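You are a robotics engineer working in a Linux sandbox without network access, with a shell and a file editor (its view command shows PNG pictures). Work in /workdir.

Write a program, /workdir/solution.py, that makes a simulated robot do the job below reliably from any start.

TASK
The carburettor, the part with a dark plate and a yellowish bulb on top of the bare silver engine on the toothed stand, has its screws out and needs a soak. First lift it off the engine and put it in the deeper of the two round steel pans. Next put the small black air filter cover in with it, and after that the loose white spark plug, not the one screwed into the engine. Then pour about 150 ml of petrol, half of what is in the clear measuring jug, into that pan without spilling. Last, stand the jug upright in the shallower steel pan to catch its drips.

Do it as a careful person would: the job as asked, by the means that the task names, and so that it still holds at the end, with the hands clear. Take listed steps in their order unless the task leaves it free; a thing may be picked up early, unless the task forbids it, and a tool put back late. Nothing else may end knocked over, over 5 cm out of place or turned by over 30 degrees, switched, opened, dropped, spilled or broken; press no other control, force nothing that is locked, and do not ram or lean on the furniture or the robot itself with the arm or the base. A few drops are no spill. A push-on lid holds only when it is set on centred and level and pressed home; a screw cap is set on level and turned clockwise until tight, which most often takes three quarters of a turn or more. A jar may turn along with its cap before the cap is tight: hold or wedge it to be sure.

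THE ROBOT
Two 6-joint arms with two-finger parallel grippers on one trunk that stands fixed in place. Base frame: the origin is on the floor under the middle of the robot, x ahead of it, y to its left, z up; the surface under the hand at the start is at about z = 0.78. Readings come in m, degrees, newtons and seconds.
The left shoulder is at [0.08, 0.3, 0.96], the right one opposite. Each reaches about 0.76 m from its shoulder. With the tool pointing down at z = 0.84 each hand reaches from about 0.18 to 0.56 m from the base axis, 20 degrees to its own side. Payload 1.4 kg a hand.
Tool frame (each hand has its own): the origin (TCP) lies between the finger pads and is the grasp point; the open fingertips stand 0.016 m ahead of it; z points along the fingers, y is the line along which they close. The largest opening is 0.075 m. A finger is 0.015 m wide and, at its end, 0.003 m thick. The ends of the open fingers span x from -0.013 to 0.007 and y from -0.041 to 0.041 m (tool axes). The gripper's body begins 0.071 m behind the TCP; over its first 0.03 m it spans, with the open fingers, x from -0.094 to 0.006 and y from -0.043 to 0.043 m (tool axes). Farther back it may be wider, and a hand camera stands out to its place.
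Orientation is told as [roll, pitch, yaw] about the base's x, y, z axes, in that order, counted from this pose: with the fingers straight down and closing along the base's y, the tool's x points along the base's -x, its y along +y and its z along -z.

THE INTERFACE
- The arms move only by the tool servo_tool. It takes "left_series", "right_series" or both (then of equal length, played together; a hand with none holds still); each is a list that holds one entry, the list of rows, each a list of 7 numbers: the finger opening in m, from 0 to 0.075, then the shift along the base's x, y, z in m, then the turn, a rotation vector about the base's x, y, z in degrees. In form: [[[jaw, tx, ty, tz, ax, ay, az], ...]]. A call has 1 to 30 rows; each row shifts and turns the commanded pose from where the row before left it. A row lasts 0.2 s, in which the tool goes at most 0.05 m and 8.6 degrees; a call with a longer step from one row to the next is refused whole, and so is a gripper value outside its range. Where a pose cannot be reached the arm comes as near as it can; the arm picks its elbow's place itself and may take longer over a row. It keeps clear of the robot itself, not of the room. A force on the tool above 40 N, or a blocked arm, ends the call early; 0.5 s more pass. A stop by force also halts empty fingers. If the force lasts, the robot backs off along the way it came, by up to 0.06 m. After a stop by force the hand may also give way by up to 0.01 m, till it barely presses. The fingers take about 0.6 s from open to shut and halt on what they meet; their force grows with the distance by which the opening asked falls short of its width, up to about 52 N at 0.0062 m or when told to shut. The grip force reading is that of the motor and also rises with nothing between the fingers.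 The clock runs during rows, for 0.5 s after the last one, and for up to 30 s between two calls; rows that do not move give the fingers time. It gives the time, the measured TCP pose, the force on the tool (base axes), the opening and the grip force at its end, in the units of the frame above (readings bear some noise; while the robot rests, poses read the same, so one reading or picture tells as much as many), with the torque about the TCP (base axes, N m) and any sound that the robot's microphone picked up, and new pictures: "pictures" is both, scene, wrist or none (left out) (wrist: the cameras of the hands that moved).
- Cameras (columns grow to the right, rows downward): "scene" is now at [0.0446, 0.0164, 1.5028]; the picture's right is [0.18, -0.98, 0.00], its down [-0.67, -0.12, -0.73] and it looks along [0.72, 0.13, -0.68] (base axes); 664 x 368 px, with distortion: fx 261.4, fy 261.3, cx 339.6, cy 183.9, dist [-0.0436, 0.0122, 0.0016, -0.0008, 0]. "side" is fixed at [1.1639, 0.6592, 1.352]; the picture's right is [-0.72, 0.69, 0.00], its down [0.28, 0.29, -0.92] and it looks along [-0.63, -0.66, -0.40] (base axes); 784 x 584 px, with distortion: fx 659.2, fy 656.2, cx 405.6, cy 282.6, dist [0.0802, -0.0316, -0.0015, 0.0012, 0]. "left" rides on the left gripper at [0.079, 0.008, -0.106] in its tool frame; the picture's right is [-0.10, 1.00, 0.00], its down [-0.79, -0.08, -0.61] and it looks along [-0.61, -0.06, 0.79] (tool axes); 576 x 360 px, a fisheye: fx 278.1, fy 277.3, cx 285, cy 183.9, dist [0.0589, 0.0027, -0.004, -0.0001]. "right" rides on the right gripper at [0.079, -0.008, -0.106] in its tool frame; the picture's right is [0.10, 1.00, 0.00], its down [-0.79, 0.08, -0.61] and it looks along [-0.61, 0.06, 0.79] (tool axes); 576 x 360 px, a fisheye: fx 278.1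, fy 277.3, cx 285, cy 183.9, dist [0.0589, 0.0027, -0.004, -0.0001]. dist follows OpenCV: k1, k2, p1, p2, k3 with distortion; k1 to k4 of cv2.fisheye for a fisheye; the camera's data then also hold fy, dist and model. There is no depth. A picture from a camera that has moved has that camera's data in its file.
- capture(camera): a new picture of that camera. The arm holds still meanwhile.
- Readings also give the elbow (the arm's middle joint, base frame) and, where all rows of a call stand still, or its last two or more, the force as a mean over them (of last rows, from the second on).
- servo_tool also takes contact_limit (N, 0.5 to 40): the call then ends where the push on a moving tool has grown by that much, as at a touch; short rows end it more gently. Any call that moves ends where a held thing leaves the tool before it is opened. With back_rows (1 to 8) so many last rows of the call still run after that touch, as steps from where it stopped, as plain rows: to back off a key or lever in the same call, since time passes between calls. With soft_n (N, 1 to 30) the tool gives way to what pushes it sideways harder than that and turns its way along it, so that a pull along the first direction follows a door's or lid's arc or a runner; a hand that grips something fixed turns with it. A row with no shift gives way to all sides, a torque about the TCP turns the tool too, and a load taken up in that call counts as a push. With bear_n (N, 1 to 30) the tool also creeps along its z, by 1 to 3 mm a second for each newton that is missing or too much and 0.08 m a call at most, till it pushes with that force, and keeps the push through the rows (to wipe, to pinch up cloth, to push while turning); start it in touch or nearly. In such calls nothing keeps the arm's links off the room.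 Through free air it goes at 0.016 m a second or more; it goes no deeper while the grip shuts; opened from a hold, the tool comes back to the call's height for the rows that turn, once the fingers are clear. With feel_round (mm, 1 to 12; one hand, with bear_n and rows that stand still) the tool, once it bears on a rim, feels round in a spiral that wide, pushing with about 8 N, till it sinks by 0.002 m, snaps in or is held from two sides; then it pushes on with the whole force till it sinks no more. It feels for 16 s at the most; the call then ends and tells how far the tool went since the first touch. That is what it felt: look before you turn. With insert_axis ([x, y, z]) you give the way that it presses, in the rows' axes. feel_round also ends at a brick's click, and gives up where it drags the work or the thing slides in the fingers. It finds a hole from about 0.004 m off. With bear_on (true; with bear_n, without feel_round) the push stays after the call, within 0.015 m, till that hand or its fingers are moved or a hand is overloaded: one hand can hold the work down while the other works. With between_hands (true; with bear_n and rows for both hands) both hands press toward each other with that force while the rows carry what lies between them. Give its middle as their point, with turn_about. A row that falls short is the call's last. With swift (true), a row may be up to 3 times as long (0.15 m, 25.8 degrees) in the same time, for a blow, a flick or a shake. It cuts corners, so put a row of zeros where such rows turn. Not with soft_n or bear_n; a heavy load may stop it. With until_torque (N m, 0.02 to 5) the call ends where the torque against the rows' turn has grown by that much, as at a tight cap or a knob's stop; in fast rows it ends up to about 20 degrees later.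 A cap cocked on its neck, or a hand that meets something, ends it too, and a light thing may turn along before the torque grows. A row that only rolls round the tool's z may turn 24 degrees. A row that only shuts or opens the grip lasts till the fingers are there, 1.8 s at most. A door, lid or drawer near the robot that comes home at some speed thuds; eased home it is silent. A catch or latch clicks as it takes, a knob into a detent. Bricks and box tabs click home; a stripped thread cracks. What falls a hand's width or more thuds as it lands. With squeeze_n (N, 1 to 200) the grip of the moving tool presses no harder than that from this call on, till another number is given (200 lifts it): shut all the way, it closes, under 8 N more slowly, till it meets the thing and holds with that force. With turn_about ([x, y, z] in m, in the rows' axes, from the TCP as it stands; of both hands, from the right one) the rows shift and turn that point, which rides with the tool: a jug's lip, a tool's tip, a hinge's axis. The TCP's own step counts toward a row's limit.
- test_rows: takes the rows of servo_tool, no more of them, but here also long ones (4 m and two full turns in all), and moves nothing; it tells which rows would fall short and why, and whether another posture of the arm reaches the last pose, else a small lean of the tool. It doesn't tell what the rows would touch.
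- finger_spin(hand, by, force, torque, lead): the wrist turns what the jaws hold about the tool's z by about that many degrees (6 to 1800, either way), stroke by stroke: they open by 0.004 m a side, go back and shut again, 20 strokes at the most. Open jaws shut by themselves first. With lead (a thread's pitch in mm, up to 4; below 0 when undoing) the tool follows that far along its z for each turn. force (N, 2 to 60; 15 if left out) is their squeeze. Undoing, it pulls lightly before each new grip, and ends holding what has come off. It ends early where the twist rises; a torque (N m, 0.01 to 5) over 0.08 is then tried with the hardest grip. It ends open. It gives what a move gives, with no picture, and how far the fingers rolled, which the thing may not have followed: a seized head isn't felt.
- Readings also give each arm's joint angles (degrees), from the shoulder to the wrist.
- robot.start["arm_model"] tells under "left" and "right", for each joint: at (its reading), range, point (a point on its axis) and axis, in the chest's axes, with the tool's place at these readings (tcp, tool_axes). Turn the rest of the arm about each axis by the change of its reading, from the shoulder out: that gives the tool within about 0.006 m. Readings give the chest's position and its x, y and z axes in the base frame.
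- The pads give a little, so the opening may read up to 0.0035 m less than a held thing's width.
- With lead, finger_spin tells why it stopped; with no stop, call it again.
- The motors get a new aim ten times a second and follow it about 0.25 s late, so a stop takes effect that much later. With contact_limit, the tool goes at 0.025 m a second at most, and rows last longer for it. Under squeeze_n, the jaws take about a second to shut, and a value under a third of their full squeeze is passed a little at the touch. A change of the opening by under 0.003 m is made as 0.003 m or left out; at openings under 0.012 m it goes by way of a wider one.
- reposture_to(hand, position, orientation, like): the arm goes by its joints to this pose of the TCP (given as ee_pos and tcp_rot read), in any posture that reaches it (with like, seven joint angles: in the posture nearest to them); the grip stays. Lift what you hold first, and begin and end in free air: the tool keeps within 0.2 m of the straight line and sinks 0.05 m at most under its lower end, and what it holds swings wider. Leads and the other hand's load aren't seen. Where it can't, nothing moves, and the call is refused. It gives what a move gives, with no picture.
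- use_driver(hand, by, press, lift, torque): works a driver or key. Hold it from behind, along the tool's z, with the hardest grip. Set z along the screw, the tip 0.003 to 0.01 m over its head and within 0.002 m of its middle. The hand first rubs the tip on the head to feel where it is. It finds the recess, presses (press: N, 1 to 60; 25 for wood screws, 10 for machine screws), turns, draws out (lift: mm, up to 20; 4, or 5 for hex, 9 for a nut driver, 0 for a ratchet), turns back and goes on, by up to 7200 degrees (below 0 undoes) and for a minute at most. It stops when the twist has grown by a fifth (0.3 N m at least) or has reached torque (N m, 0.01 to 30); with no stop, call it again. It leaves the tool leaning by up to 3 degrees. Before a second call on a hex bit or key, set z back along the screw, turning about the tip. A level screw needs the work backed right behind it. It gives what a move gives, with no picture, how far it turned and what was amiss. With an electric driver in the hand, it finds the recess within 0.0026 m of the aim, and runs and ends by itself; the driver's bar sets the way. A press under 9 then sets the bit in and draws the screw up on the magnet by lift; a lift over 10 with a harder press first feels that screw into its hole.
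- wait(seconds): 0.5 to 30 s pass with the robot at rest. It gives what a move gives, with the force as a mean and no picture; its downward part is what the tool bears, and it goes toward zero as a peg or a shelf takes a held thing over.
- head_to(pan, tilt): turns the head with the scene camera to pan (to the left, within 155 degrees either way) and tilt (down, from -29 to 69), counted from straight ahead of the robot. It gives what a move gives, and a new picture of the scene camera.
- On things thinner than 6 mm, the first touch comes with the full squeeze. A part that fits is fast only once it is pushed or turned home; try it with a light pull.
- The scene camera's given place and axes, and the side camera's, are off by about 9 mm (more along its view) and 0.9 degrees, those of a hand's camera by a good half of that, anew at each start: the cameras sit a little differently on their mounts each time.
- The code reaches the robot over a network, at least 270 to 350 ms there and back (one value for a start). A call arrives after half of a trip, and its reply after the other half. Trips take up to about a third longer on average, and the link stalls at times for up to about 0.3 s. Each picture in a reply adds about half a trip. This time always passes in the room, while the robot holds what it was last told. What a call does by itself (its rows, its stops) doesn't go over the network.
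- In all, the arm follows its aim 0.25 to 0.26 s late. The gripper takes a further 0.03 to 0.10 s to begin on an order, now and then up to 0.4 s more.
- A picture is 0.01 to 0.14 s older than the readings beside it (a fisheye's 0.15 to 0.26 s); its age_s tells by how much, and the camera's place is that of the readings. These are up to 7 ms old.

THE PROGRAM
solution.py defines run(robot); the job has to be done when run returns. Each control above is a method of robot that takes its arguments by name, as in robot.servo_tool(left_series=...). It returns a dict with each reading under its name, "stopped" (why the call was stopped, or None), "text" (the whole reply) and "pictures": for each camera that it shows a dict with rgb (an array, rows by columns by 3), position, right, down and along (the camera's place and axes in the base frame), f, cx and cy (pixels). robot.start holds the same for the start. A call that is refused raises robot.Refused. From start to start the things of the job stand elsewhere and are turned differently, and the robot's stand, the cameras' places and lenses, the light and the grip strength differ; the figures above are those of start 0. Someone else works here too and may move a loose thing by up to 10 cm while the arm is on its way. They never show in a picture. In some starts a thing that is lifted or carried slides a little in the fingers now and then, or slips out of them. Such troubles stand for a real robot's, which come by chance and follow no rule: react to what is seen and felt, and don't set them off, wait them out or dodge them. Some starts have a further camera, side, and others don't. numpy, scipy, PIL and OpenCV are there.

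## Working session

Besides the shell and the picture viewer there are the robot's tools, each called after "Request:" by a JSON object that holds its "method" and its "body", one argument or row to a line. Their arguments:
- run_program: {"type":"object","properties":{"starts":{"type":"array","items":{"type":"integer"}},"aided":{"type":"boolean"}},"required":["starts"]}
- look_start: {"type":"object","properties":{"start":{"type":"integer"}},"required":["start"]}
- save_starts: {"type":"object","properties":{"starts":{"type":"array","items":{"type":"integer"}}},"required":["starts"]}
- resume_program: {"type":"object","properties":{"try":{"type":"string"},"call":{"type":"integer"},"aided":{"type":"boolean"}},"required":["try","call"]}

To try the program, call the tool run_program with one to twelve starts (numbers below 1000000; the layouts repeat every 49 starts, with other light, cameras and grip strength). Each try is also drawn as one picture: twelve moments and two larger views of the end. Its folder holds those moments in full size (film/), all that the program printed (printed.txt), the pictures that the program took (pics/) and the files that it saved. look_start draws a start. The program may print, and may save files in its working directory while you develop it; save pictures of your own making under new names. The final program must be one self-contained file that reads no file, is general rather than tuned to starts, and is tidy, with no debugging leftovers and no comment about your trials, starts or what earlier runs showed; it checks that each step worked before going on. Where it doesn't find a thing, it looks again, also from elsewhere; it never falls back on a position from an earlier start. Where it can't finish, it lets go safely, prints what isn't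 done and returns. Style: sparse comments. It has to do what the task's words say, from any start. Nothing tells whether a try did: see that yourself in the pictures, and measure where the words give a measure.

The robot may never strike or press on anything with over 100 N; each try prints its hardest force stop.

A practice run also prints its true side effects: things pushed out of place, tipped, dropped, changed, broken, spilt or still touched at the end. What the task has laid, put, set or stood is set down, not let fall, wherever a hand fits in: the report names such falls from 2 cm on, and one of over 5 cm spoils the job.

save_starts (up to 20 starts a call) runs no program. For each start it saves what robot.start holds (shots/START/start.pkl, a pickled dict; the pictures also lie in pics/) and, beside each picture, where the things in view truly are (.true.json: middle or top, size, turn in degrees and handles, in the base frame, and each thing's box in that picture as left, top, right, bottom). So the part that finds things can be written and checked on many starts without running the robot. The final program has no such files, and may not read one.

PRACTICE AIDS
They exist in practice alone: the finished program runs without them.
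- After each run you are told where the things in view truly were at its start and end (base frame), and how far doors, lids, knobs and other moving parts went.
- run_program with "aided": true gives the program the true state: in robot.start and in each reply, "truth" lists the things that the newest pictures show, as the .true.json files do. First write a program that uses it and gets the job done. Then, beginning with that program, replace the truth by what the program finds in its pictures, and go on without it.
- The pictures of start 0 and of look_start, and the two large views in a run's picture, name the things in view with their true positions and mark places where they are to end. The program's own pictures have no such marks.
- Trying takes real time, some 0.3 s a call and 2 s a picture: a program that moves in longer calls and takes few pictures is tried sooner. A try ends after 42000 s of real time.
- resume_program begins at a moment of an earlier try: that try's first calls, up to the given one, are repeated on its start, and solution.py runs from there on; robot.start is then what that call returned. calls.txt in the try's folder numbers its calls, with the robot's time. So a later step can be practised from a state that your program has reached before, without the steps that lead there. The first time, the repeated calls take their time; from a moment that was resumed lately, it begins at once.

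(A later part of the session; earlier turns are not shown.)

View /workdir/v/a.png

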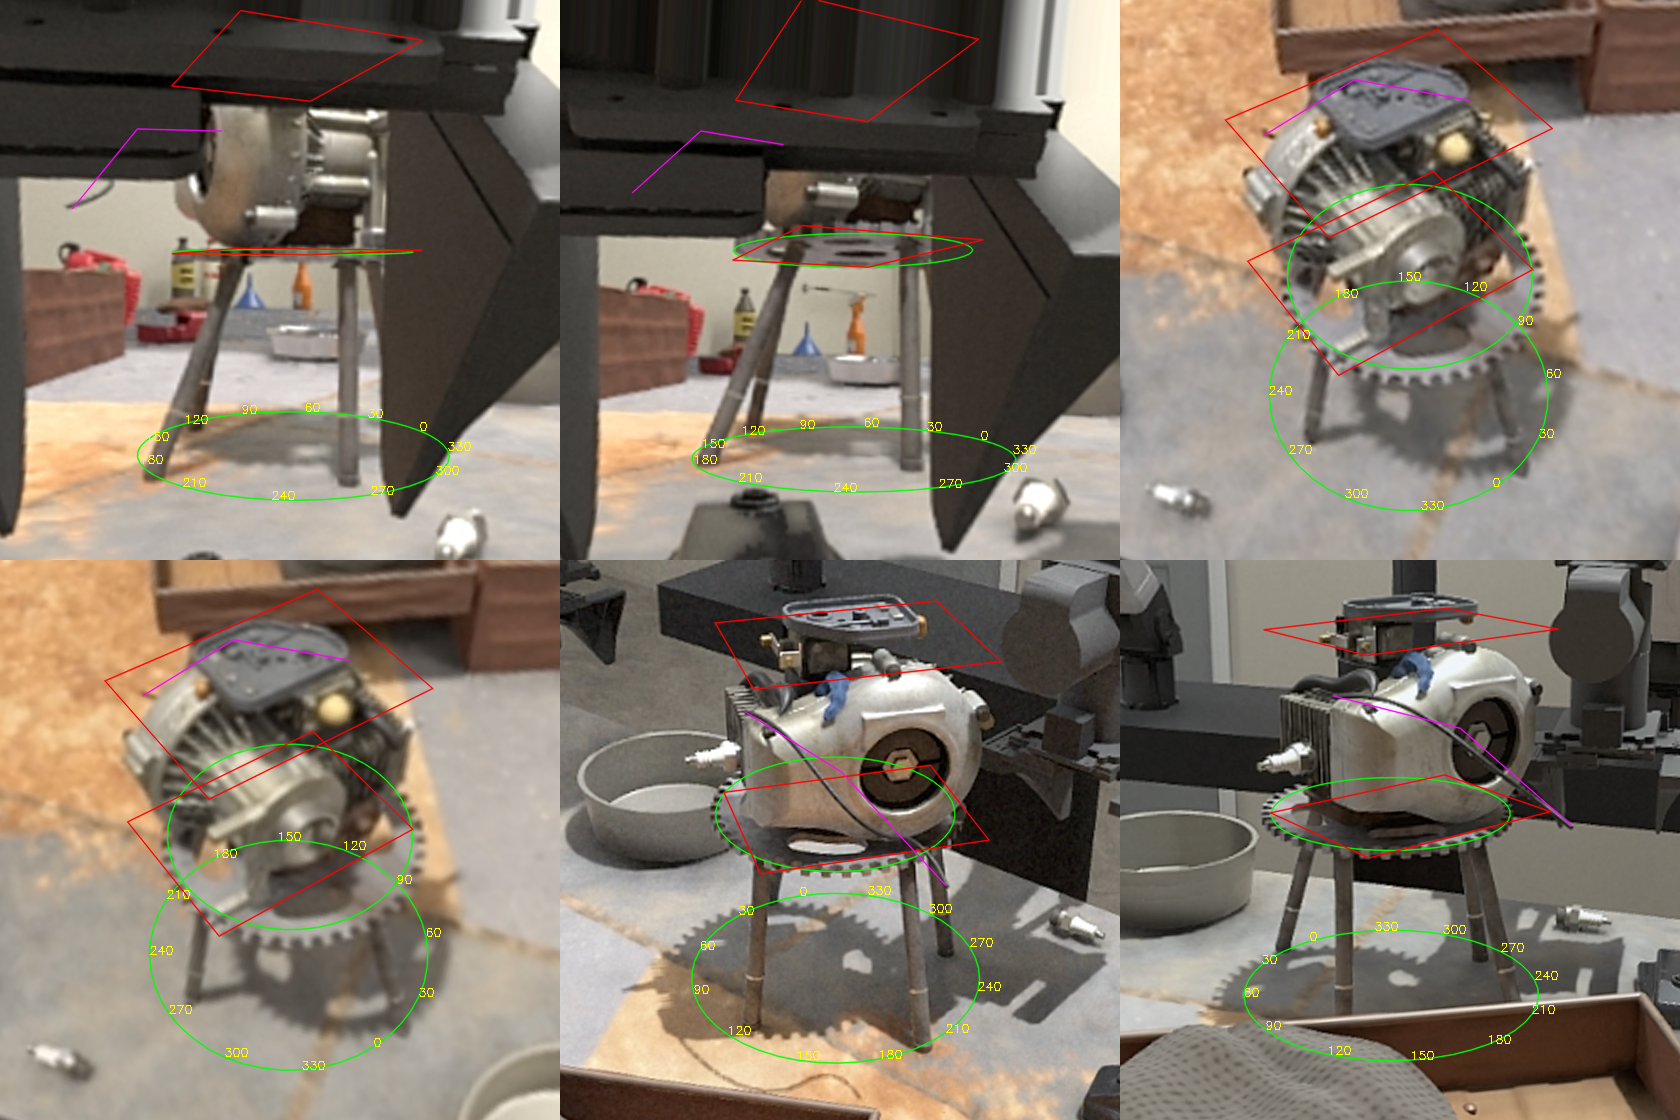

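```bash
cd /workdir && ls && wc -l src/*.py exp/*.py tools/*.py && cat src/a_geom.py
```

```text
exp
map.pkl
pics
runs
shots
solution.py
src
start0
tools
v
  230 src/a_geom.py
  260 src/b_calib.py
  118 src/c_arm.py
  140 src/d_plan.py
   50 exp/base.py
   55 exp/common.py
   41 exp/e1.py
   23 exp/e2.py
   40 exp/e3.py
   33 exp/e4.py
  129 exp/e5.py
   22 exp/wrap.py
    8 tools/build.py
   53 tools/dev.py
   29 tools/f1.py
   27 tools/f2.py
   14 tools/fake.py
   40 tools/fitmodel.py
   16 tools/g1.py
    9 tools/g2.py
    9 tools/h1.py
   17 tools/lay.py
   10 tools/ls.py
   46 tools/mkmap.py
   19 tools/mont.py
   13 tools/p1.py
   18 tools/p2.py
   11 tools/s1.py
   21 tools/s2.py
   14 tools/s3.py
   24 tools/s4.py
   27 tools/s5.py
   20 tools/s6.py
   38 tools/shapes.py
   20 tools/tball.py
   25 tools/tcal.py
   17 tools/tik.py
   21 tools/tips.py
   14 tools/tips2.py
   19 tools/tops.py
   39 tools/wristcal.py
 1779 total
import math
import time

import cv2
import numpy as np
from scipy import ndimage, optimize
from scipy.sparse import csgraph
from scipy.spatial.transform import Rotation

UP = np.array([0.0, 0.0, 1.0])
DOWN_POSE = np.diag([-1.0, 1.0, -1.0])


def unit(v):
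    v = np.asarray(v, float)
    return v / max(np.linalg.norm(v), 1e-12)


def rot(vec):
    return cv2.Rodrigues(np.asarray(vec, float).reshape(3, 1))[0]


def rotvec(R):
    return Rotation.from_matrix(R).as_rotvec()


def rot_z(deg):
    return rot(UP * math.radians(deg))


def heading(deg):
    return np.array([math.cos(math.radians(deg)), math.sin(math.radians(deg)), 0.0])


def bearing(v):
    return math.degrees(math.atan2(v[1], v[0]))


def wrap(deg, period=360.0):
    return (deg + period / 2) % period - period / 2


def pose(R=np.eye(3), p=(0, 0, 0)):
    T = np.eye(4)
    T[:3, :3], T[:3, 3] = R, p
    return T


def inv(T):
    return pose(T[:3, :3].T, -T[:3, :3].T @ T[:3, 3])


def apply(T, pts):
    return np.asarray(pts, float) @ T[:3, :3].T + T[:3, 3]


def shifted(T, d):
    return pose(T[:3, :3], T[:3, 3] + d)


def blend(A, B, s):
    return pose(rot(s * rotvec(B[:3, :3] @ A[:3, :3].T)) @ A[:3, :3], A[:3, 3] + s * (B[:3, 3] - A[:3, 3]))


def gap(A, B):
    """Distance (m) and angle (degrees) between two poses."""
    return (float(np.linalg.norm(A[:3, 3] - B[:3, 3])),
            math.degrees(np.linalg.norm(rotvec(B[:3, :3] @ A[:3, :3].T))))


def line(A, B, step=0.012, turn=3.0):
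    far, angle = gap(A, B)
    n = max(1, math.ceil(max(far / step, angle / turn)))
    return np.array([blend(A, B, (i + 1) / n) for i in range(n)])


def tool_axes(azimuth, lean=0.0, roll=0.0):
    """Fingers lean from straight down towards the azimuth, then roll about themselves."""
    return rot_z(azimuth) @ rot([0, -math.radians(lean), 0]) @ DOWN_POSE @ rot_z(roll)


def turns(axis, angles):
    """Rotations about one axis by an array of angles."""
    x, y, z = axis
    K = np.array([[0, -z, y], [z, 0, -x], [-y, x, 0]])
    angles = np.asarray(angles)[..., None, None]
    return np.eye(3) + np.sin(angles) * K + (1 - np.cos(angles)) * (K @ K)


def angle_about(axis, a, b):
    return np.arctan2(np.cross(a, b) @ axis, b @ a - (a @ axis) * (b @ axis))


class Kinematics:
    """One arm's chain, from the model that the robot reports. Takes single values or arrays of them."""

    JOINTS = [0, 1, 3, 4, 5, 6]

    def __init__(self, model, chest):
        j = self.JOINTS
        self.at = np.radians(model["at"])[j]
        self.low, self.high = np.radians(model["range"])[j].T
        self.points = apply(chest, np.array(model["point"])[j])
        self.axes = np.array([unit(a) for a in np.array(model["axis"])[j] @ chest[:3, :3].T])
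        axes = Rotation.from_matrix(np.array(model["tool_axes"]).T).as_matrix()
        self.home = chest @ pose(axes, model["tcp"])
        wrist = self.points[4] + self.axes[4] * ((self.points[5] - self.points[4]) @ self.axes[4])
        self.points[4] = wrist
        self.wrist = apply(inv(self.home), wrist)
        self.out = np.cross(self.axes[1], UP)
        links = np.diff(self.points[1:5], axis=0)
        self.lengths = np.hypot(links @ self.out, links[:, 2])
        self.slopes = np.arctan2(links @ self.out, links[:, 2])

    def frames(self, q):
        """The tool's pose, and each joint's place and the turn of the link after it."""
        q = np.asarray(q, float)
        R, t = np.eye(3), np.zeros(q.shape[:-1] + (3,))
        points, links = [], []
        for i in range(6):
            points.append(R @ self.points[i] + t)
            R = R @ turns(self.axes[i], q[..., i] - self.at[i])
            links.append(R)
            t = points[i] - R @ self.points[i]
        T = np.zeros(q.shape[:-1] + (4, 4))
        T[..., :3, :3], T[..., :3, 3], T[..., 3, 3] = R @ self.home[:3, :3], R @ self.home[:3, 3] + t, 1
        return T, points, links

    def forward(self, q):
        return self.frames(q)[0]

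    def solve(self, T):
        """Joint angles with the elbow up; NaN where the arm is too short."""
        R = T[..., :3, :3]
        wrist = R @ self.wrist + T[..., :3, 3] - self.points[0]
        swing = angle_about(self.axes[0], self.out, wrist)
        back = turns(self.axes[0], -swing)
        wrist = (back @ wrist[..., None])[..., 0] + self.points[0] - self.points[1]
        R = back @ R
        hand = np.arctan2(R[..., 2] @ self.out, R[..., 2, 2]) % (2 * np.pi)
        a, b, c = self.lengths
        r, z = wrist @ self.out - c * np.sin(hand), wrist[..., 2] - c * np.cos(hand)
        with np.errstate(invalid="ignore"):
            bend = np.arccos((r * r + z * z - a * a - b * b) / (2 * a * b))
        upper = np.arctan2(r, z) - np.arctan2(b * np.sin(bend), a + b * np.cos(bend))
        pitch = np.stack([upper, upper + bend, hand], -1) - self.slopes % (2 * np.pi)
        pitch[..., 0] = (pitch[..., 0] + np.pi) % (2 * np.pi) - np.pi
        R = turns(self.axes[1], -pitch[..., 2]) @ R
        yaw = angle_about(self.axes[4], self.home[:3, 2], R[..., 2])
        roll = angle_about(self.axes[5], self.home[:3, 0], (turns(self.axes[4], -yaw) @ R)[..., 0])
        return self.at + np.stack([swing, pitch[..., 0], pitch[..., 1] - pitch[..., 0],
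                                   pitch[..., 2] - pitch[..., 1], yaw, roll], -1)

    def room(self, q):
        """Degrees left to the nearest joint limit, the stretched elbow counting as one."""
        bend = q[..., 2] - self.at[2] + self.slopes[1] - self.slopes[0]
        left = np.minimum(np.minimum(q - self.low, self.high - q).min(-1), bend - math.radians(14))
        return np.degrees(np.nan_to_num(left, nan=-1.0))


class View:
    """A picture with its camera; pose maps camera axes (right, down, along) to the base frame."""

    def __init__(self, picture):
        self.rgb = np.asarray(picture["rgb"], np.uint8)
        self.h, self.w = self.rgb.shape[:2]
        axes = np.array([picture["right"], picture["down"], picture["along"]]).T
        self.pose = pose(Rotation.from_matrix(axes).as_matrix(), picture["position"])
        self.told = self.pose.copy()
        self.f = np.array([picture["f"], picture.get("fy", picture["f"])])
        self.c = np.array([picture["cx"], picture["cy"]])
        self.dist = np.r_[np.asarray(picture.get("dist", []), float), np.zeros(5)][:5]
        self.fisheye = picture.get("model") == "fisheye"

    @property
    def eye(self):
        return self.pose[:3, 3]

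    def _bend(self, x, y):
        k1, k2, p1, p2, k3 = self.dist
        r2 = np.minimum(x * x + y * y, 4.0)
        g = 1 + r2 * (k1 + r2 * (k2 + r2 * k3))
        return x * g + 2 * p1 * x * y + p2 * (r2 + 2 * x * x), y * g + p1 * (r2 + 2 * y * y) + 2 * p2 * x * y

    def _swell(self, a):
        k, a2 = self.dist, a * a
        return 1 + a2 * (k[0] + a2 * (k[1] + a2 * (k[2] + a2 * k[3])))

    def pixels(self, local):
        x, y, z = local[..., 0], local[..., 1], local[..., 2]
        if self.fisheye:
            r = np.maximum(np.hypot(x, y), 1e-9)
            a = np.minimum(np.arctan2(r, z), 1.6)
            s = a * self._swell(a) / r
            x, y = x * s, y * s
        else:
            z = np.maximum(z, 1e-4)
            x, y = self._bend(x / z, y / z)
        return np.stack([x, y], -1) * self.f + self.c

    def project(self, pts, T=None):
        T = self.pose if T is None else T
        return self.pixels((np.asarray(pts, float) - T[:3, 3]) @ T[:3, :3])

    def local_rays(self, px):
        d = (np.asarray(px, float) - self.c) / self.f
        u, v = d[..., 0], d[..., 1]
        if self.fisheye:
            r = np.maximum(np.hypot(u, v), 1e-9)
            a = r
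            for _ in range(8):
                a = r / self._swell(a)
            return np.stack([u * np.sin(a) / r, v * np.sin(a) / r, np.cos(a)], -1)
        x, y = u, v
        for _ in range(10):
            bx, by = self._bend(x, y)
            x, y = x + u - bx, y + v - by
        rays = np.stack([x, y, np.ones_like(x)], -1)
        return rays / np.linalg.norm(rays, axis=-1, keepdims=True)

    def rays(self, px):
        return self.local_rays(px) @ self.pose[:3, :3].T

    def at_height(self, px, z):
        d = self.rays(px)
        return self.eye + d * ((z - self.eye[2]) / np.minimum(d[..., 2], -1e-3))[..., None]

    def inside(self, px, margin=2):
        return ((px[..., 0] > margin) & (px[..., 0] < self.w - 1 - margin)
                & (px[..., 1] > margin) & (px[..., 1] < self.h - 1 - margin))
```

```bash
cd /workdir && cat src/b_calib.py
```

```text
from a_geom import *
BENCH = 0.78
JAW = 0.075
SIDES = ("left", "right")
TIP_APEX = np.array([[0.0062, -0.0390, 0.016], [0.0062, 0.0390, 0.016]])


def twist(x):
    return pose(rot(x[:3]), x[3:6])


def sample(image, px, mode=cv2.INTER_LINEAR):
    px = np.asarray(px, np.float32)
    flat = px if px.ndim == 3 else px.reshape(1, -1, 2)
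    out = cv2.remap(image, flat[..., 0], flat[..., 1], mode, borderMode=cv2.BORDER_REPLICATE)
    return out.reshape(px.shape[:-1] + image.shape[2:])


def texture(image, valid, fine=1.0, coarse=5.0):
    """Band-passed brightness and warmth, of equal contrast in light and shade."""
    log = np.log(image.astype(np.float32) + 12)
    w = valid.astype(np.float32)
    both = np.dstack([log.mean(2), 1.5 * (log[..., 0] - log[..., 2])]) * w[..., None]

    def blur(s):
        return cv2.GaussianBlur(both, (0, 0), s) / np.maximum(cv2.GaussianBlur(w, (0, 0), s), 1e-3)[..., None]

    band = (blur(fine) - blur(coarse)) * w[..., None]
    return band / (np.sqrt(cv2.GaussianBlur((band ** 2).sum(2), (0, 0), coarse)) + 0.01)[..., None]


def peak_offset(a, b, c):
    return (a - c) / min(2 * (a + c - 2 * b), -1e-9)


def finger_outline(opening):
    """Points of the two fingers and of the gripper's body, in tool axes."""
    parts = []
    for s in (-1, 1):
        y = opening / 2
        parts.append([[x, s * (y + dy), z] for x, dy, z in (
            (0.007, 0, 0.016), (-0.002, 0, 0.016), (0.007, 0.003, 0.016), (-0.013, 0, 0.0), (0.007, 0.008, -0.012),
            (-0.050, 0, -0.055), (0.007, 0, -0.062), (0.007, 0.024, -0.043), (0.007, 0.027, -0.068),
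            (-0.050, 0.027, -0.068), (0.007, 0.0, -0.080))])
    parts.append([[x, y, z] for x in (-0.094, 0.007) for y in (-0.043, 0, 0.043) for z in (-0.062, -0.10)])
    return [np.array(p) for p in parts]


class Shot(View):
    """A hand camera's picture with the readings it was taken at."""

    def __init__(self, picture, side, q, read, opening):
        super().__init__(picture)
        self.side, self.q, self.read, self.opening = side, q, read, opening
        self.own = np.zeros(6)
        self.links = None
        self.hidden = []
        self.tool = read

    def clear(self, grow=4):
        """Mask of the pixels that the gripper, and what it holds, leave free."""
        mask = np.ones((self.h, self.w), np.uint8)
        for part in finger_outline(self.opening) + self.hidden:
            a, b = np.triu_indices(len(part), 1)
            px = self.project(apply(self.tool, np.vstack([part, (part[a] + part[b]) / 2])))
            cv2.fillConvexPoly(mask, cv2.convexHull(np.round(px).astype(np.int32)), 0)
        cols, rows = np.meshgrid(np.arange(self.w), np.arange(self.h))
        mask[np.hypot(cols - self.c[0], rows - self.c[1]) > 1.14 * self.f[0]] = 0
        return cv2.erode(mask, np.ones((2 * grow + 1,) * 2, np.uint8))


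class Calibration:
    """Finds where the cameras and fingers truly are, by matching the bench's grain between the cameras."""

    HEAD_SIGMA = np.r_[np.radians([0.5] * 3), 0.006, 0.006, 0.010]
    # joint zeros, arm foot, camera mount, give of the joints under load
    ARM_SIGMA = np.r_[np.radians([0.3, 0.4, 0.4, 3.0, 2.5, 2.0]), 0.03, 0.03, 0.03,
                      np.radians([0.7] * 3), 0.004, 0.004, 0.005, np.radians([0.4, 0.3, 0.4])]
    OWN_SIGMA = np.r_[np.radians([0.2] * 3), [0.0007] * 3]

    def __init__(self, chains, overview):
        self.chains, self.overview = chains, overview
        self.head = np.zeros(6)
        self.arm = {s: np.zeros(len(self.ARM_SIGMA)) for s in SIDES}
        self.shots = {s: [] for s in SIDES}
        self.mount, self.tips, self.maps = {}, {}, {}

    def slip(self, side, q, x):
        """How far each joint truly stands from its reading."""
        chain = self.chains[side]
        T, points, links = chain.frames(q)
        out = links[0] @ chain.out
        slip = np.zeros(np.shape(q)) + x[:6]
        for k, arm in enumerate((0.4, 0.3, 0.2)):
            slip[..., k + 1] += x[15 + k] * ((T[..., :3, 3] - points[k + 1]) * out).sum(-1) / arm
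        return slip

    def true_frames(self, side, q, x=None):
        x = self.arm[side] if x is None else x
        T, points, links = self.chains[side].frames(q + self.slip(side, q, x))
        T[..., :3, 3] += x[6:9]
        return T, [p + x[6:9] for p in points], links

    def true_tool(self, side, q, x=None):
        return self.true_frames(side, q, x)[0]

    def tool_at(self, side, q, read):
        return self.true_tool(side, q) @ inv(self.chains[side].forward(q)) @ read

    def joints_for(self, side, T):
        """Joint readings at which the tool truly stands at T."""
        T, x = np.array(T), self.arm[side]
        T[..., :3, 3] -= x[6:9]
        q = self.chains[side].solve(T)
        return q - self.slip(side, q - x[:6], x)

    def place(self, view):
        if isinstance(view, Shot):
            self.mount.setdefault(view.side, inv(view.read) @ view.told)
            view.tool = self.tool_at(view.side, view.q, view.read) @ twist(view.own)
            view.pose = view.tool @ self.mount[view.side] @ twist(self.arm[view.side][9:15])
        else:
            view.pose = view.told @ twist(self.head)
        return view

    def bench_map(self, cell):
        if cell not in self.maps:
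            xs, ys = np.arange(0.15, 1.2, cell), np.arange(-1.0, 1.0, cell)
            grid = np.dstack(np.meshgrid(xs, ys, indexing="ij") + (np.full((len(xs), len(ys)), BENCH),))
            px = self.place(self.overview).project(grid)
            valid = self.overview.inside(px)
            self.maps[cell] = grid, px, valid, texture(sample(self.overview.rgb, px, cv2.INTER_CUBIC), valid)
        return self.maps[cell]

    def link(self, shot, cell, reach, half=12):
        """Pairs spots of the bench in a hand's picture with the head camera's rays to them."""
        grid, head_px, known, chart = self.bench_map(cell)
        self.place(shot)
        i0, j0 = np.maximum((shot.eye[:2] - 0.55 - grid[0, 0, :2]) / cell, 0).astype(int)
        box = np.s_[i0:i0 + int(1.1 / cell), j0:j0 + int(1.1 / cell)]
        grid, head_px, known, chart = grid[box], head_px[box], known[box], chart[box]
        px = shot.project(grid)
        away = np.linalg.norm(grid - shot.eye, axis=-1)
        valid = (shot.inside(px) & (away < min(0.65, 4 * (shot.eye[2] - BENCH)))
                 & (sample(shot.clear(10), px, cv2.INTER_NEAREST) > 0))
        seen = texture(sample(cv2.GaussianBlur(shot.rgb, (0, 0), 0.7), px), valid)
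        whole = cv2.blur((valid & known).astype(np.float32), (2 * half + 1,) * 2) > 0.9
        r = int(reach / cell)
        m = half + r
        here, there = [], []
        for i in range(m, valid.shape[0] - m, half - 2):
            for j in range(m, valid.shape[1] - m, half - 2):
                if not whole[i, j]:
                    continue
                fit = cv2.matchTemplate(chart[i - m:i + m + 1, j - m:j + m + 1],
                                        seen[i - half:i + half + 1, j - half:j + half + 1], cv2.TM_CCORR_NORMED)
                _, best, _, (b, a) = cv2.minMaxLoc(fit)
                if best > 0.5 and 0 < a < 2 * r and 0 < b < 2 * r:
                    here.append(px[i, j])
                    there.append([j + b - r + peak_offset(*fit[a, b - 1:b + 2]),
                                  i + a - r + peak_offset(*fit[a - 1:a + 2, b])])
        shot.links = None
        if len(here) >= 12:
            keep = np.unique(np.linspace(0, len(here) - 1, 160).astype(int))
            where = np.array(there)[keep, ::-1].T
            there = np.stack([ndimage.map_coordinates(head_px[..., k], where, order=1) for k in (0, 1)], -1)
            shot.links = self.overview.local_rays(there), np.array(here)[keep]

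    def misfit(self, shot, camera, head):
        rays, px = shot.links
        rays = rays @ head[:3, :3].T
        spots = head[:3, 3] + rays * ((BENCH - head[2, 3]) / rays[:, 2:])
        return shot.project(spots, camera) - px

    def find_tips(self, side):
        shots = [s for s in self.shots[side] if s.opening > JAW - 0.001]
        grey = np.median([s.rgb.mean(2) for s in shots], 0).astype(np.float32)
        found = []
        for x, y in shots[0].project(TIP_APEX, self.mount[side]).astype(int):
            patch = cv2.resize(grey[y - 30:y + 42, x - 36:x + 36], None, fx=4, fy=4, interpolation=cv2.INTER_CUBIC)
            dark = np.percentile(patch[-40:], 15)
            light = np.median(patch[:120])
            for _ in range(2):
                labels = ndimage.label(ndimage.binary_opening(patch < (dark + light) / 2, np.ones((5, 5))))[0]
                rows, cols = np.nonzero(labels == np.bincount(labels[-8][labels[-8] > 0], minlength=2).argmax())
                if len(rows) < 500 or rows.min() < 24:
                    return
                top = rows.min()
                col = cols[rows < top + 6].mean()
                light = np.median(patch[top - 22:top - 10, max(int(col) - 16, 0):int(col) + 16])
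            found.append([x - 36 + (col + 0.5) / 4 - 0.5, y - 30 + top / 4 - 0.5])
        self.tips[side] = np.array(found)

    def adjust(self, sides, scales, free_head=True):
        shots = {s: [v for v in self.shots[s] if v.links is not None] for s in sides}
        slack = {v: inv(self.chains[s].forward(v.q)) @ v.read for s in sides for v in shots[s]}
        n = len(self.ARM_SIGMA)

        def residuals(z, scale):
            head = self.overview.told @ twist(z[:6] * self.HEAD_SIGMA if free_head else self.head)
            out = [z]
            for k, s in enumerate(sides):
                x = z[6 + k * n:6 + (k + 1) * n] * self.ARM_SIGMA
                mount = self.mount[s] @ twist(x[9:15])
                chain = self.chains[s]
                out.append((self.true_tool(s, chain.at, x) - chain.home)[:3, 3] / 0.002)
                for v in shots[s]:
                    e = self.misfit(v, self.true_tool(s, v.q, x) @ slack[v] @ mount, head)
                    e2 = (e ** 2).sum(1, keepdims=True) / scale ** 2 + 1e-9
                    out.append((e * np.sqrt(np.log1p(e2) / e2)).ravel() * 0.4 / max(1.0, scale / 2))
                if s in self.tips:
                    out.append((self.shots[s][0].project(TIP_APEX, mount) - self.tips[s]).ravel() / 0.4)
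            return np.concatenate(out)

        z = np.concatenate([self.head / self.HEAD_SIGMA] + [self.arm[s] / self.ARM_SIGMA for s in sides])
        for scale in scales:
            z = optimize.least_squares(residuals, z, args=(scale,), method="lm", max_nfev=8 * len(z), ftol=1e-4).x
        if free_head:
            self.head = z[:6] * self.HEAD_SIGMA
            self.maps = {}
        for k, s in enumerate(sides):
            self.arm[s] = z[6 + k * n:6 + (k + 1) * n] * self.ARM_SIGMA

    def refine(self, shot, give=1.0):
        """Adds what the arm's model leaves over for one picture. Gives the number of spots that agree."""
        shot.own = np.zeros(6)
        self.place(shot)
        if shot.links is None:
            return 0
        tool, mount, head = shot.tool, inv(shot.tool) @ shot.pose, self.place(self.overview).pose

        def residuals(z, scale):
            e = self.misfit(shot, tool @ twist(z * self.OWN_SIGMA * give) @ mount, head)
            e2 = (e ** 2).sum(1, keepdims=True) / scale ** 2 + 1e-9
            return np.r_[z, (e * np.sqrt(np.log1p(e2) / e2)).ravel() * 0.7]

        z = np.zeros(6)
        for scale in (3.0, 1.0):
            z = optimize.least_squares(residuals, z, args=(scale,), method="lm").x
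        shot.own = z * self.OWN_SIGMA * give
        good = int((np.linalg.norm(self.misfit(shot, self.place(shot).pose, head), axis=1) < 1.2).sum())
        if good < 15:
            shot.own = np.zeros(6)
            self.place(shot)
        return good

    def solve(self):
        """Fits both arms and the head to the pictures so far. Gives each arm's count of well matched pictures."""
        for side in SIDES:
            for shot in self.shots[side]:
                shot.own = np.zeros(6)
                self.link(shot, 0.004, 0.07, half=10)
            self.find_tips(side)
            self.adjust([side], (25, 10, 4), free_head=False)
        for cell, reach, scales in ((0.003, 0.024, (4, 2)), (0.002, 0.010, (1.5,))):
            for side in SIDES:
                for shot in self.shots[side]:
                    self.link(shot, cell, reach)
            self.adjust(SIDES, scales)
        return {side: sum(self.refine(shot) > 40 for shot in self.shots[side]) for side in SIDES}
```

```bash
cd /workdir && cat src/c_arm.py src/d_plan.py
```

```text
from b_calib import *


class Trouble(Exception):
    """A step that cannot be finished."""


class Rig:
    """The robot, its newest readings and its calibration."""

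    def __init__(self, robot):
        self.robot = robot
        self.now = start = robot.start
        chest = pose(np.array(start["chest axes"]).T, start["chest position"])
        chains = {s: Kinematics(start["arm_model"][s], chest) for s in SIDES}
        self.cal = Calibration(chains, None)
        self.left, self.right = Arm(self, "left"), Arm(self, "right")

    def call(self, name, **args):
        reply = getattr(self.robot, name)(**args)
        if "left_ee_pos" in reply:
            self.now = reply
        return reply

    def head_view(self, pan=None, tilt=None):
        reply = self.call("capture", camera="scene") if pan is None else self.call("head_to", pan=pan, tilt=tilt)
        return self.cal.place(View(reply["pictures"]["scene"]))


class Arm:
    """Moves one hand to true poses. Rows shift the command, so the sag already taken up stays taken up."""

    def __init__(self, rig, side):
        self.rig, self.side, self.cal = rig, side, rig.cal
        self.chain = rig.cal.chains[side]
        self.jaw = self.width
        self.held = None

    def reading(self, name):
        return self.rig.now[f"{self.side}_{name}"]

    @property
    def q(self):
        return np.radians(self.reading("joint angles"))[Kinematics.JOINTS]

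    @property
    def width(self):
        return self.reading("width")

    @property
    def read(self):
        return pose(Rotation.from_euler("xyz", self.reading("tcp_rot"), degrees=True).as_matrix() @ DOWN_POSE,
                    self.reading("ee_pos"))

    @property
    def tool(self):
        return self.cal.tool_at(self.side, self.q, self.read)

    @property
    def foot(self):
        return self.chain.points[0]

    def rows(self, start, stops, step, turn):
        rows = []
        for stop in stops:
            far, angle = gap(start, stop)
            n = max(1, math.ceil(max(far / step, angle / turn)))
            move = np.r_[stop[:3, 3] - start[:3, 3], np.degrees(rotvec(stop[:3, :3] @ start[:3, :3].T))] / n
            rows += [[self.jaw] + move.tolist()] * n
            start = stop
        return rows

    def send(self, rows, **options):
        """Plays rows. Gives the reason if they were stopped."""
        for i in range(0, len(rows), 30):
            reply = self.rig.call("servo_tool", **{f"{self.side}_series": [rows[i:i + 30]]}, **options)
            if reply["stopped"]:
                return reply["stopped"]
        return None

    def play(self, path, step=0.035, turn=6.0, **options):
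        """Follows a list of joint readings."""
        return self.send(self.rows(self.read, [self.chain.forward(q) for q in path], step, turn), **options)

    def slide(self, T, step=0.012, **options):
        """Goes straight to the true pose T."""
        path = self.cal.joints_for(self.side, line(self.tool, T))
        if np.isnan(path).any():
            return "out of reach"
        return self.play(path, step, **options)

    def nudge(self, T, gain=1.0, **options):
        """Shifts the command by what the tool lacks of the true pose T."""
        here, read = self.tool, self.read
        return self.send(self.rows(read, [blend(here, T, gain) @ inv(here) @ read], 0.01, 3.0), **options)

    def settle(self, T, near=0.001, angle=0.4, tries=8):
        for _ in range(tries):
            far, off = gap(self.tool, T)
            if far < near and off < angle:
                return True
            if self.nudge(T, 0.9):
                break
        return False

    def grip(self, opening, **options):
        self.jaw = float(np.clip(opening, 0.0, JAW))
        return self.send([[self.jaw] + [0.0] * 6] * 2, **options)

    def shoot(self, locate=True):
        picture = self.rig.call("capture", camera=self.side)["pictures"][self.side]
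        shot = self.cal.place(Shot(picture, self.side, self.q, self.read, self.width))
        if self.held is not None:
            shot.hidden = [self.held]
        if locate:
            self.cal.link(shot, 0.002, 0.012)
            self.cal.refine(shot)
        return shot
from c_arm import *


def hand_balls(opening):
    """The gripper and its camera as balls (x, y, z, radius) in tool axes."""
    balls = []
    for s in (-1, 1):
        balls += [(x, s * (opening / 2 + r), z, r) for x, z, r in (
            (0.005, 0.014, 0.002), (-0.001, 0.014, 0.002), (0.004, 0.003, 0.003), (-0.009, 0.002, 0.003),
            (0.002, -0.009, 0.005), (-0.018, -0.012, 0.005), (0.0, -0.023, 0.008), (-0.030, -0.028, 0.007),
            (-0.003, -0.041, 0.012), (-0.025, -0.046, 0.011), (-0.050, -0.048, 0.009), (-0.005, -0.060, 0.015),
            (-0.035, -0.062, 0.014), (-0.062, -0.063, 0.013), (-0.085, -0.064, 0.012))]
    balls += [(x, y, -0.084, 0.018) for x in (-0.010, -0.044, -0.078) for y in (-0.028, 0.0, 0.028)]
    balls += [(-0.044, 0, z, 0.035) for z in (-0.115, -0.145, -0.175)]
    balls += [(x, 0, -0.114, 0.011) for x in (0.0, 0.02, 0.04, 0.06)] + [(0.085, 0, -0.114, 0.022)]
    return np.array(balls)


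def arm_balls(arm, q, opening=None, held=None):
    """Centres and radii of the balls of the hand, a held thing and the arm, for an array of joint readings."""
    T, points, links = arm.cal.true_frames(arm.side, q)
    balls = hand_balls(arm.jaw if opening is None else opening)
    if held is not None:
        balls = np.vstack([balls, np.c_[held, np.zeros(len(held))]])
    centres = balls[:, :3] @ np.swapaxes(T[:, :3, :3], 1, 2) + T[:, None, :3, 3]
    outward = links[3] @ (arm.chain.axes[4] * np.sign(arm.chain.axes[4] @ arm.chain.out))
    elbow, bend, wrist = points[2:5]
    rest = [wrist + 0.06 * outward, bend + 0.02 * outward] + [bend + s * (elbow - bend) for s in np.linspace(0, 1, 6)]
    radii = np.r_[balls[:, 3], 0.043, 0.043, 0.047, 0.04, 0.04, 0.04, 0.045, 0.055]
    return np.concatenate([centres, np.stack(rest, 1)], 1), radii


def box_distance(p, low, high):
    d = np.maximum(np.asarray(low) - p, p - np.asarray(high))
    return np.linalg.norm(np.maximum(d, 0), axis=-1) + np.minimum(d.max(-1), 0)


def solid_distance(solid, p):
    """Signed distance from points to a box, or to a prism, a drum or a flared wall along z."""
    kind, a, b = solid[:3]
    if kind == "box":
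        return box_distance(p, a, b)
    if kind == "prism":
        run = np.roll(a, -1, 0) - a
        out = np.c_[run[:, 1], -run[:, 0]] / np.linalg.norm(run, axis=1)[:, None]
        side = (p[..., :2] @ out.T - (a * out).sum(1)).max(-1)
        return box_distance(np.stack([side, p[..., 2]], -1), (-1, b[0]), (0, b[1]))
    p = np.stack([np.hypot(p[..., 0], p[..., 1]), p[..., 2]], -1)
    if kind == "drum":
        return box_distance(p, (-a, b[0]), (a, b[1]))
    p, run = p - a, np.subtract(b, a)
    return np.linalg.norm(p - np.clip(p @ run / (run @ run), 0, 1)[..., None] * run, axis=-1) - solid[3]


class World:
    """What the arms must keep clear of: each entry is a pose and solids in that pose's axes."""

    def __init__(self):
        self.things = {
            "bench": (np.eye(4), [("box", (0.15, -2, 0), (3, 2, BENCH))]),
            "trunk": (np.eye(4), [("box", (-0.2, -0.42, 0.7), (0.12, 0.42, 0.9)), ("drum", 0.04, (0.8, 1.6))])}

    def distance(self, points, skip=()):
        best = np.full(points.shape[:-1], 1.0)
        for name, (T, solids) in self.things.items():
            if name not in skip:
                local = apply(inv(T), points)
                for solid in solids:
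                    best = np.minimum(best, solid_distance(solid, local))
        return best

    def relief(self, centre, half, cell):
        """Heights of the things' tops on a square grid."""
        u = np.arange(-half, half + cell / 2, cell)
        points = np.dstack(np.meshgrid(u, u, indexing="ij") + (np.full((len(u),) * 2, 0.12),)) + centre
        for _ in range(40):
            points[..., 2] -= np.maximum(self.distance(points), 0)
        return points[..., 2]

    def clearance(self, arm, q, opening=None, held=None, skip=()):
        """Least gap for each row of joint readings; -1 where they are out of range."""
        q = np.atleast_2d(q)
        ok = arm.chain.room(q) > 0
        gaps = np.full(len(q), -1.0)
        if ok.any():
            centres, radii = arm_balls(arm, q[ok], opening, arm.held if held is None else held)
            gaps[ok] = (self.distance(centres, skip) - radii).min(1)
        return gaps

    def route(self, arm, goal, margin=0.03):
        """Joint readings that lead the arm to the goal round the things, or None."""
        start = np.clip(arm.q, arm.chain.low + 0.01, arm.chain.high - 0.01)
        weights = np.array([0.5, 0.5, 0.4, 0.25, 0.2, 0.12])
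        ends = np.array([start, goal])
        end_gaps = np.minimum(self.clearance(arm, ends), margin) - 0.002

        def leg(a, b):
            n = max(1, math.ceil(np.linalg.norm((b - a) * weights) / 0.02))
            return a + (b - a) * np.arange(1, n + 1)[:, None] / n

        def free(qs):
            near = np.linalg.norm((qs[:, None] - ends) * weights, axis=-1)
            return self.clearance(arm, qs) >= np.minimum((end_gaps + 0.15 * near).min(1), margin)

        if free(leg(start, goal)).all():
            return leg(start, goal)
        rng = np.random.default_rng(0)
        for count in (60, 200):
            centres = start + (goal - start) * rng.choice([0, 0, 0.3, 0.5, 0.7, 1, 1], 4 * count)[:, None]
            spread = rng.normal(size=centres.shape) * rng.uniform(0.05, 0.45, (len(centres), 1))
            nodes = centres + spread - np.abs(spread[:, 1:2]) * [0, 0.6, 0.4, 0, 0, 0]
            nodes = np.vstack([ends, nodes[free(nodes) & (arm.chain.room(nodes) > 4)][:count]])
            cost = np.linalg.norm((nodes[:, None] - nodes) * weights, axis=-1) + 0.03
            known = set()
            for _ in range(400):
                before = csgraph.dijkstra(cost, indices=0, return_predecessors=True)[1]
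                if before[1] < 0:
                    break
                stops = [1]
                while stops[0]:
                    stops.insert(0, before[stops[0]])
                for a, b in zip(stops, stops[1:]):
                    if (a, b) not in known and not free(leg(nodes[a], nodes[b])).all():
                        cost[a, b] = cost[b, a] = 0
                        break
                    known.add((a, b))
                else:
                    legs = [leg(nodes[a], nodes[b]) for a, b in zip(stops, stops[1:])]
                    return np.vstack([np.vstack([qs, qs[-1:]]) for qs in legs])[:-1]
        return None

    def travel(self, arm, T, margin=0.03):
        path = self.route(arm, arm.cal.joints_for(arm.side, T), margin)
        return path is not None and not arm.play(path)


def aimed(point, far, azimuth, lean, roll=0.0):
    """The tool's pose from which its camera sees the point just past the fingertips."""
    R = tool_axes(azimuth, lean, roll)
    return pose(R, point - R @ (np.array([0.08, 0, -0.106]) + far * np.array([-0.39, 0, 0.92])))
```

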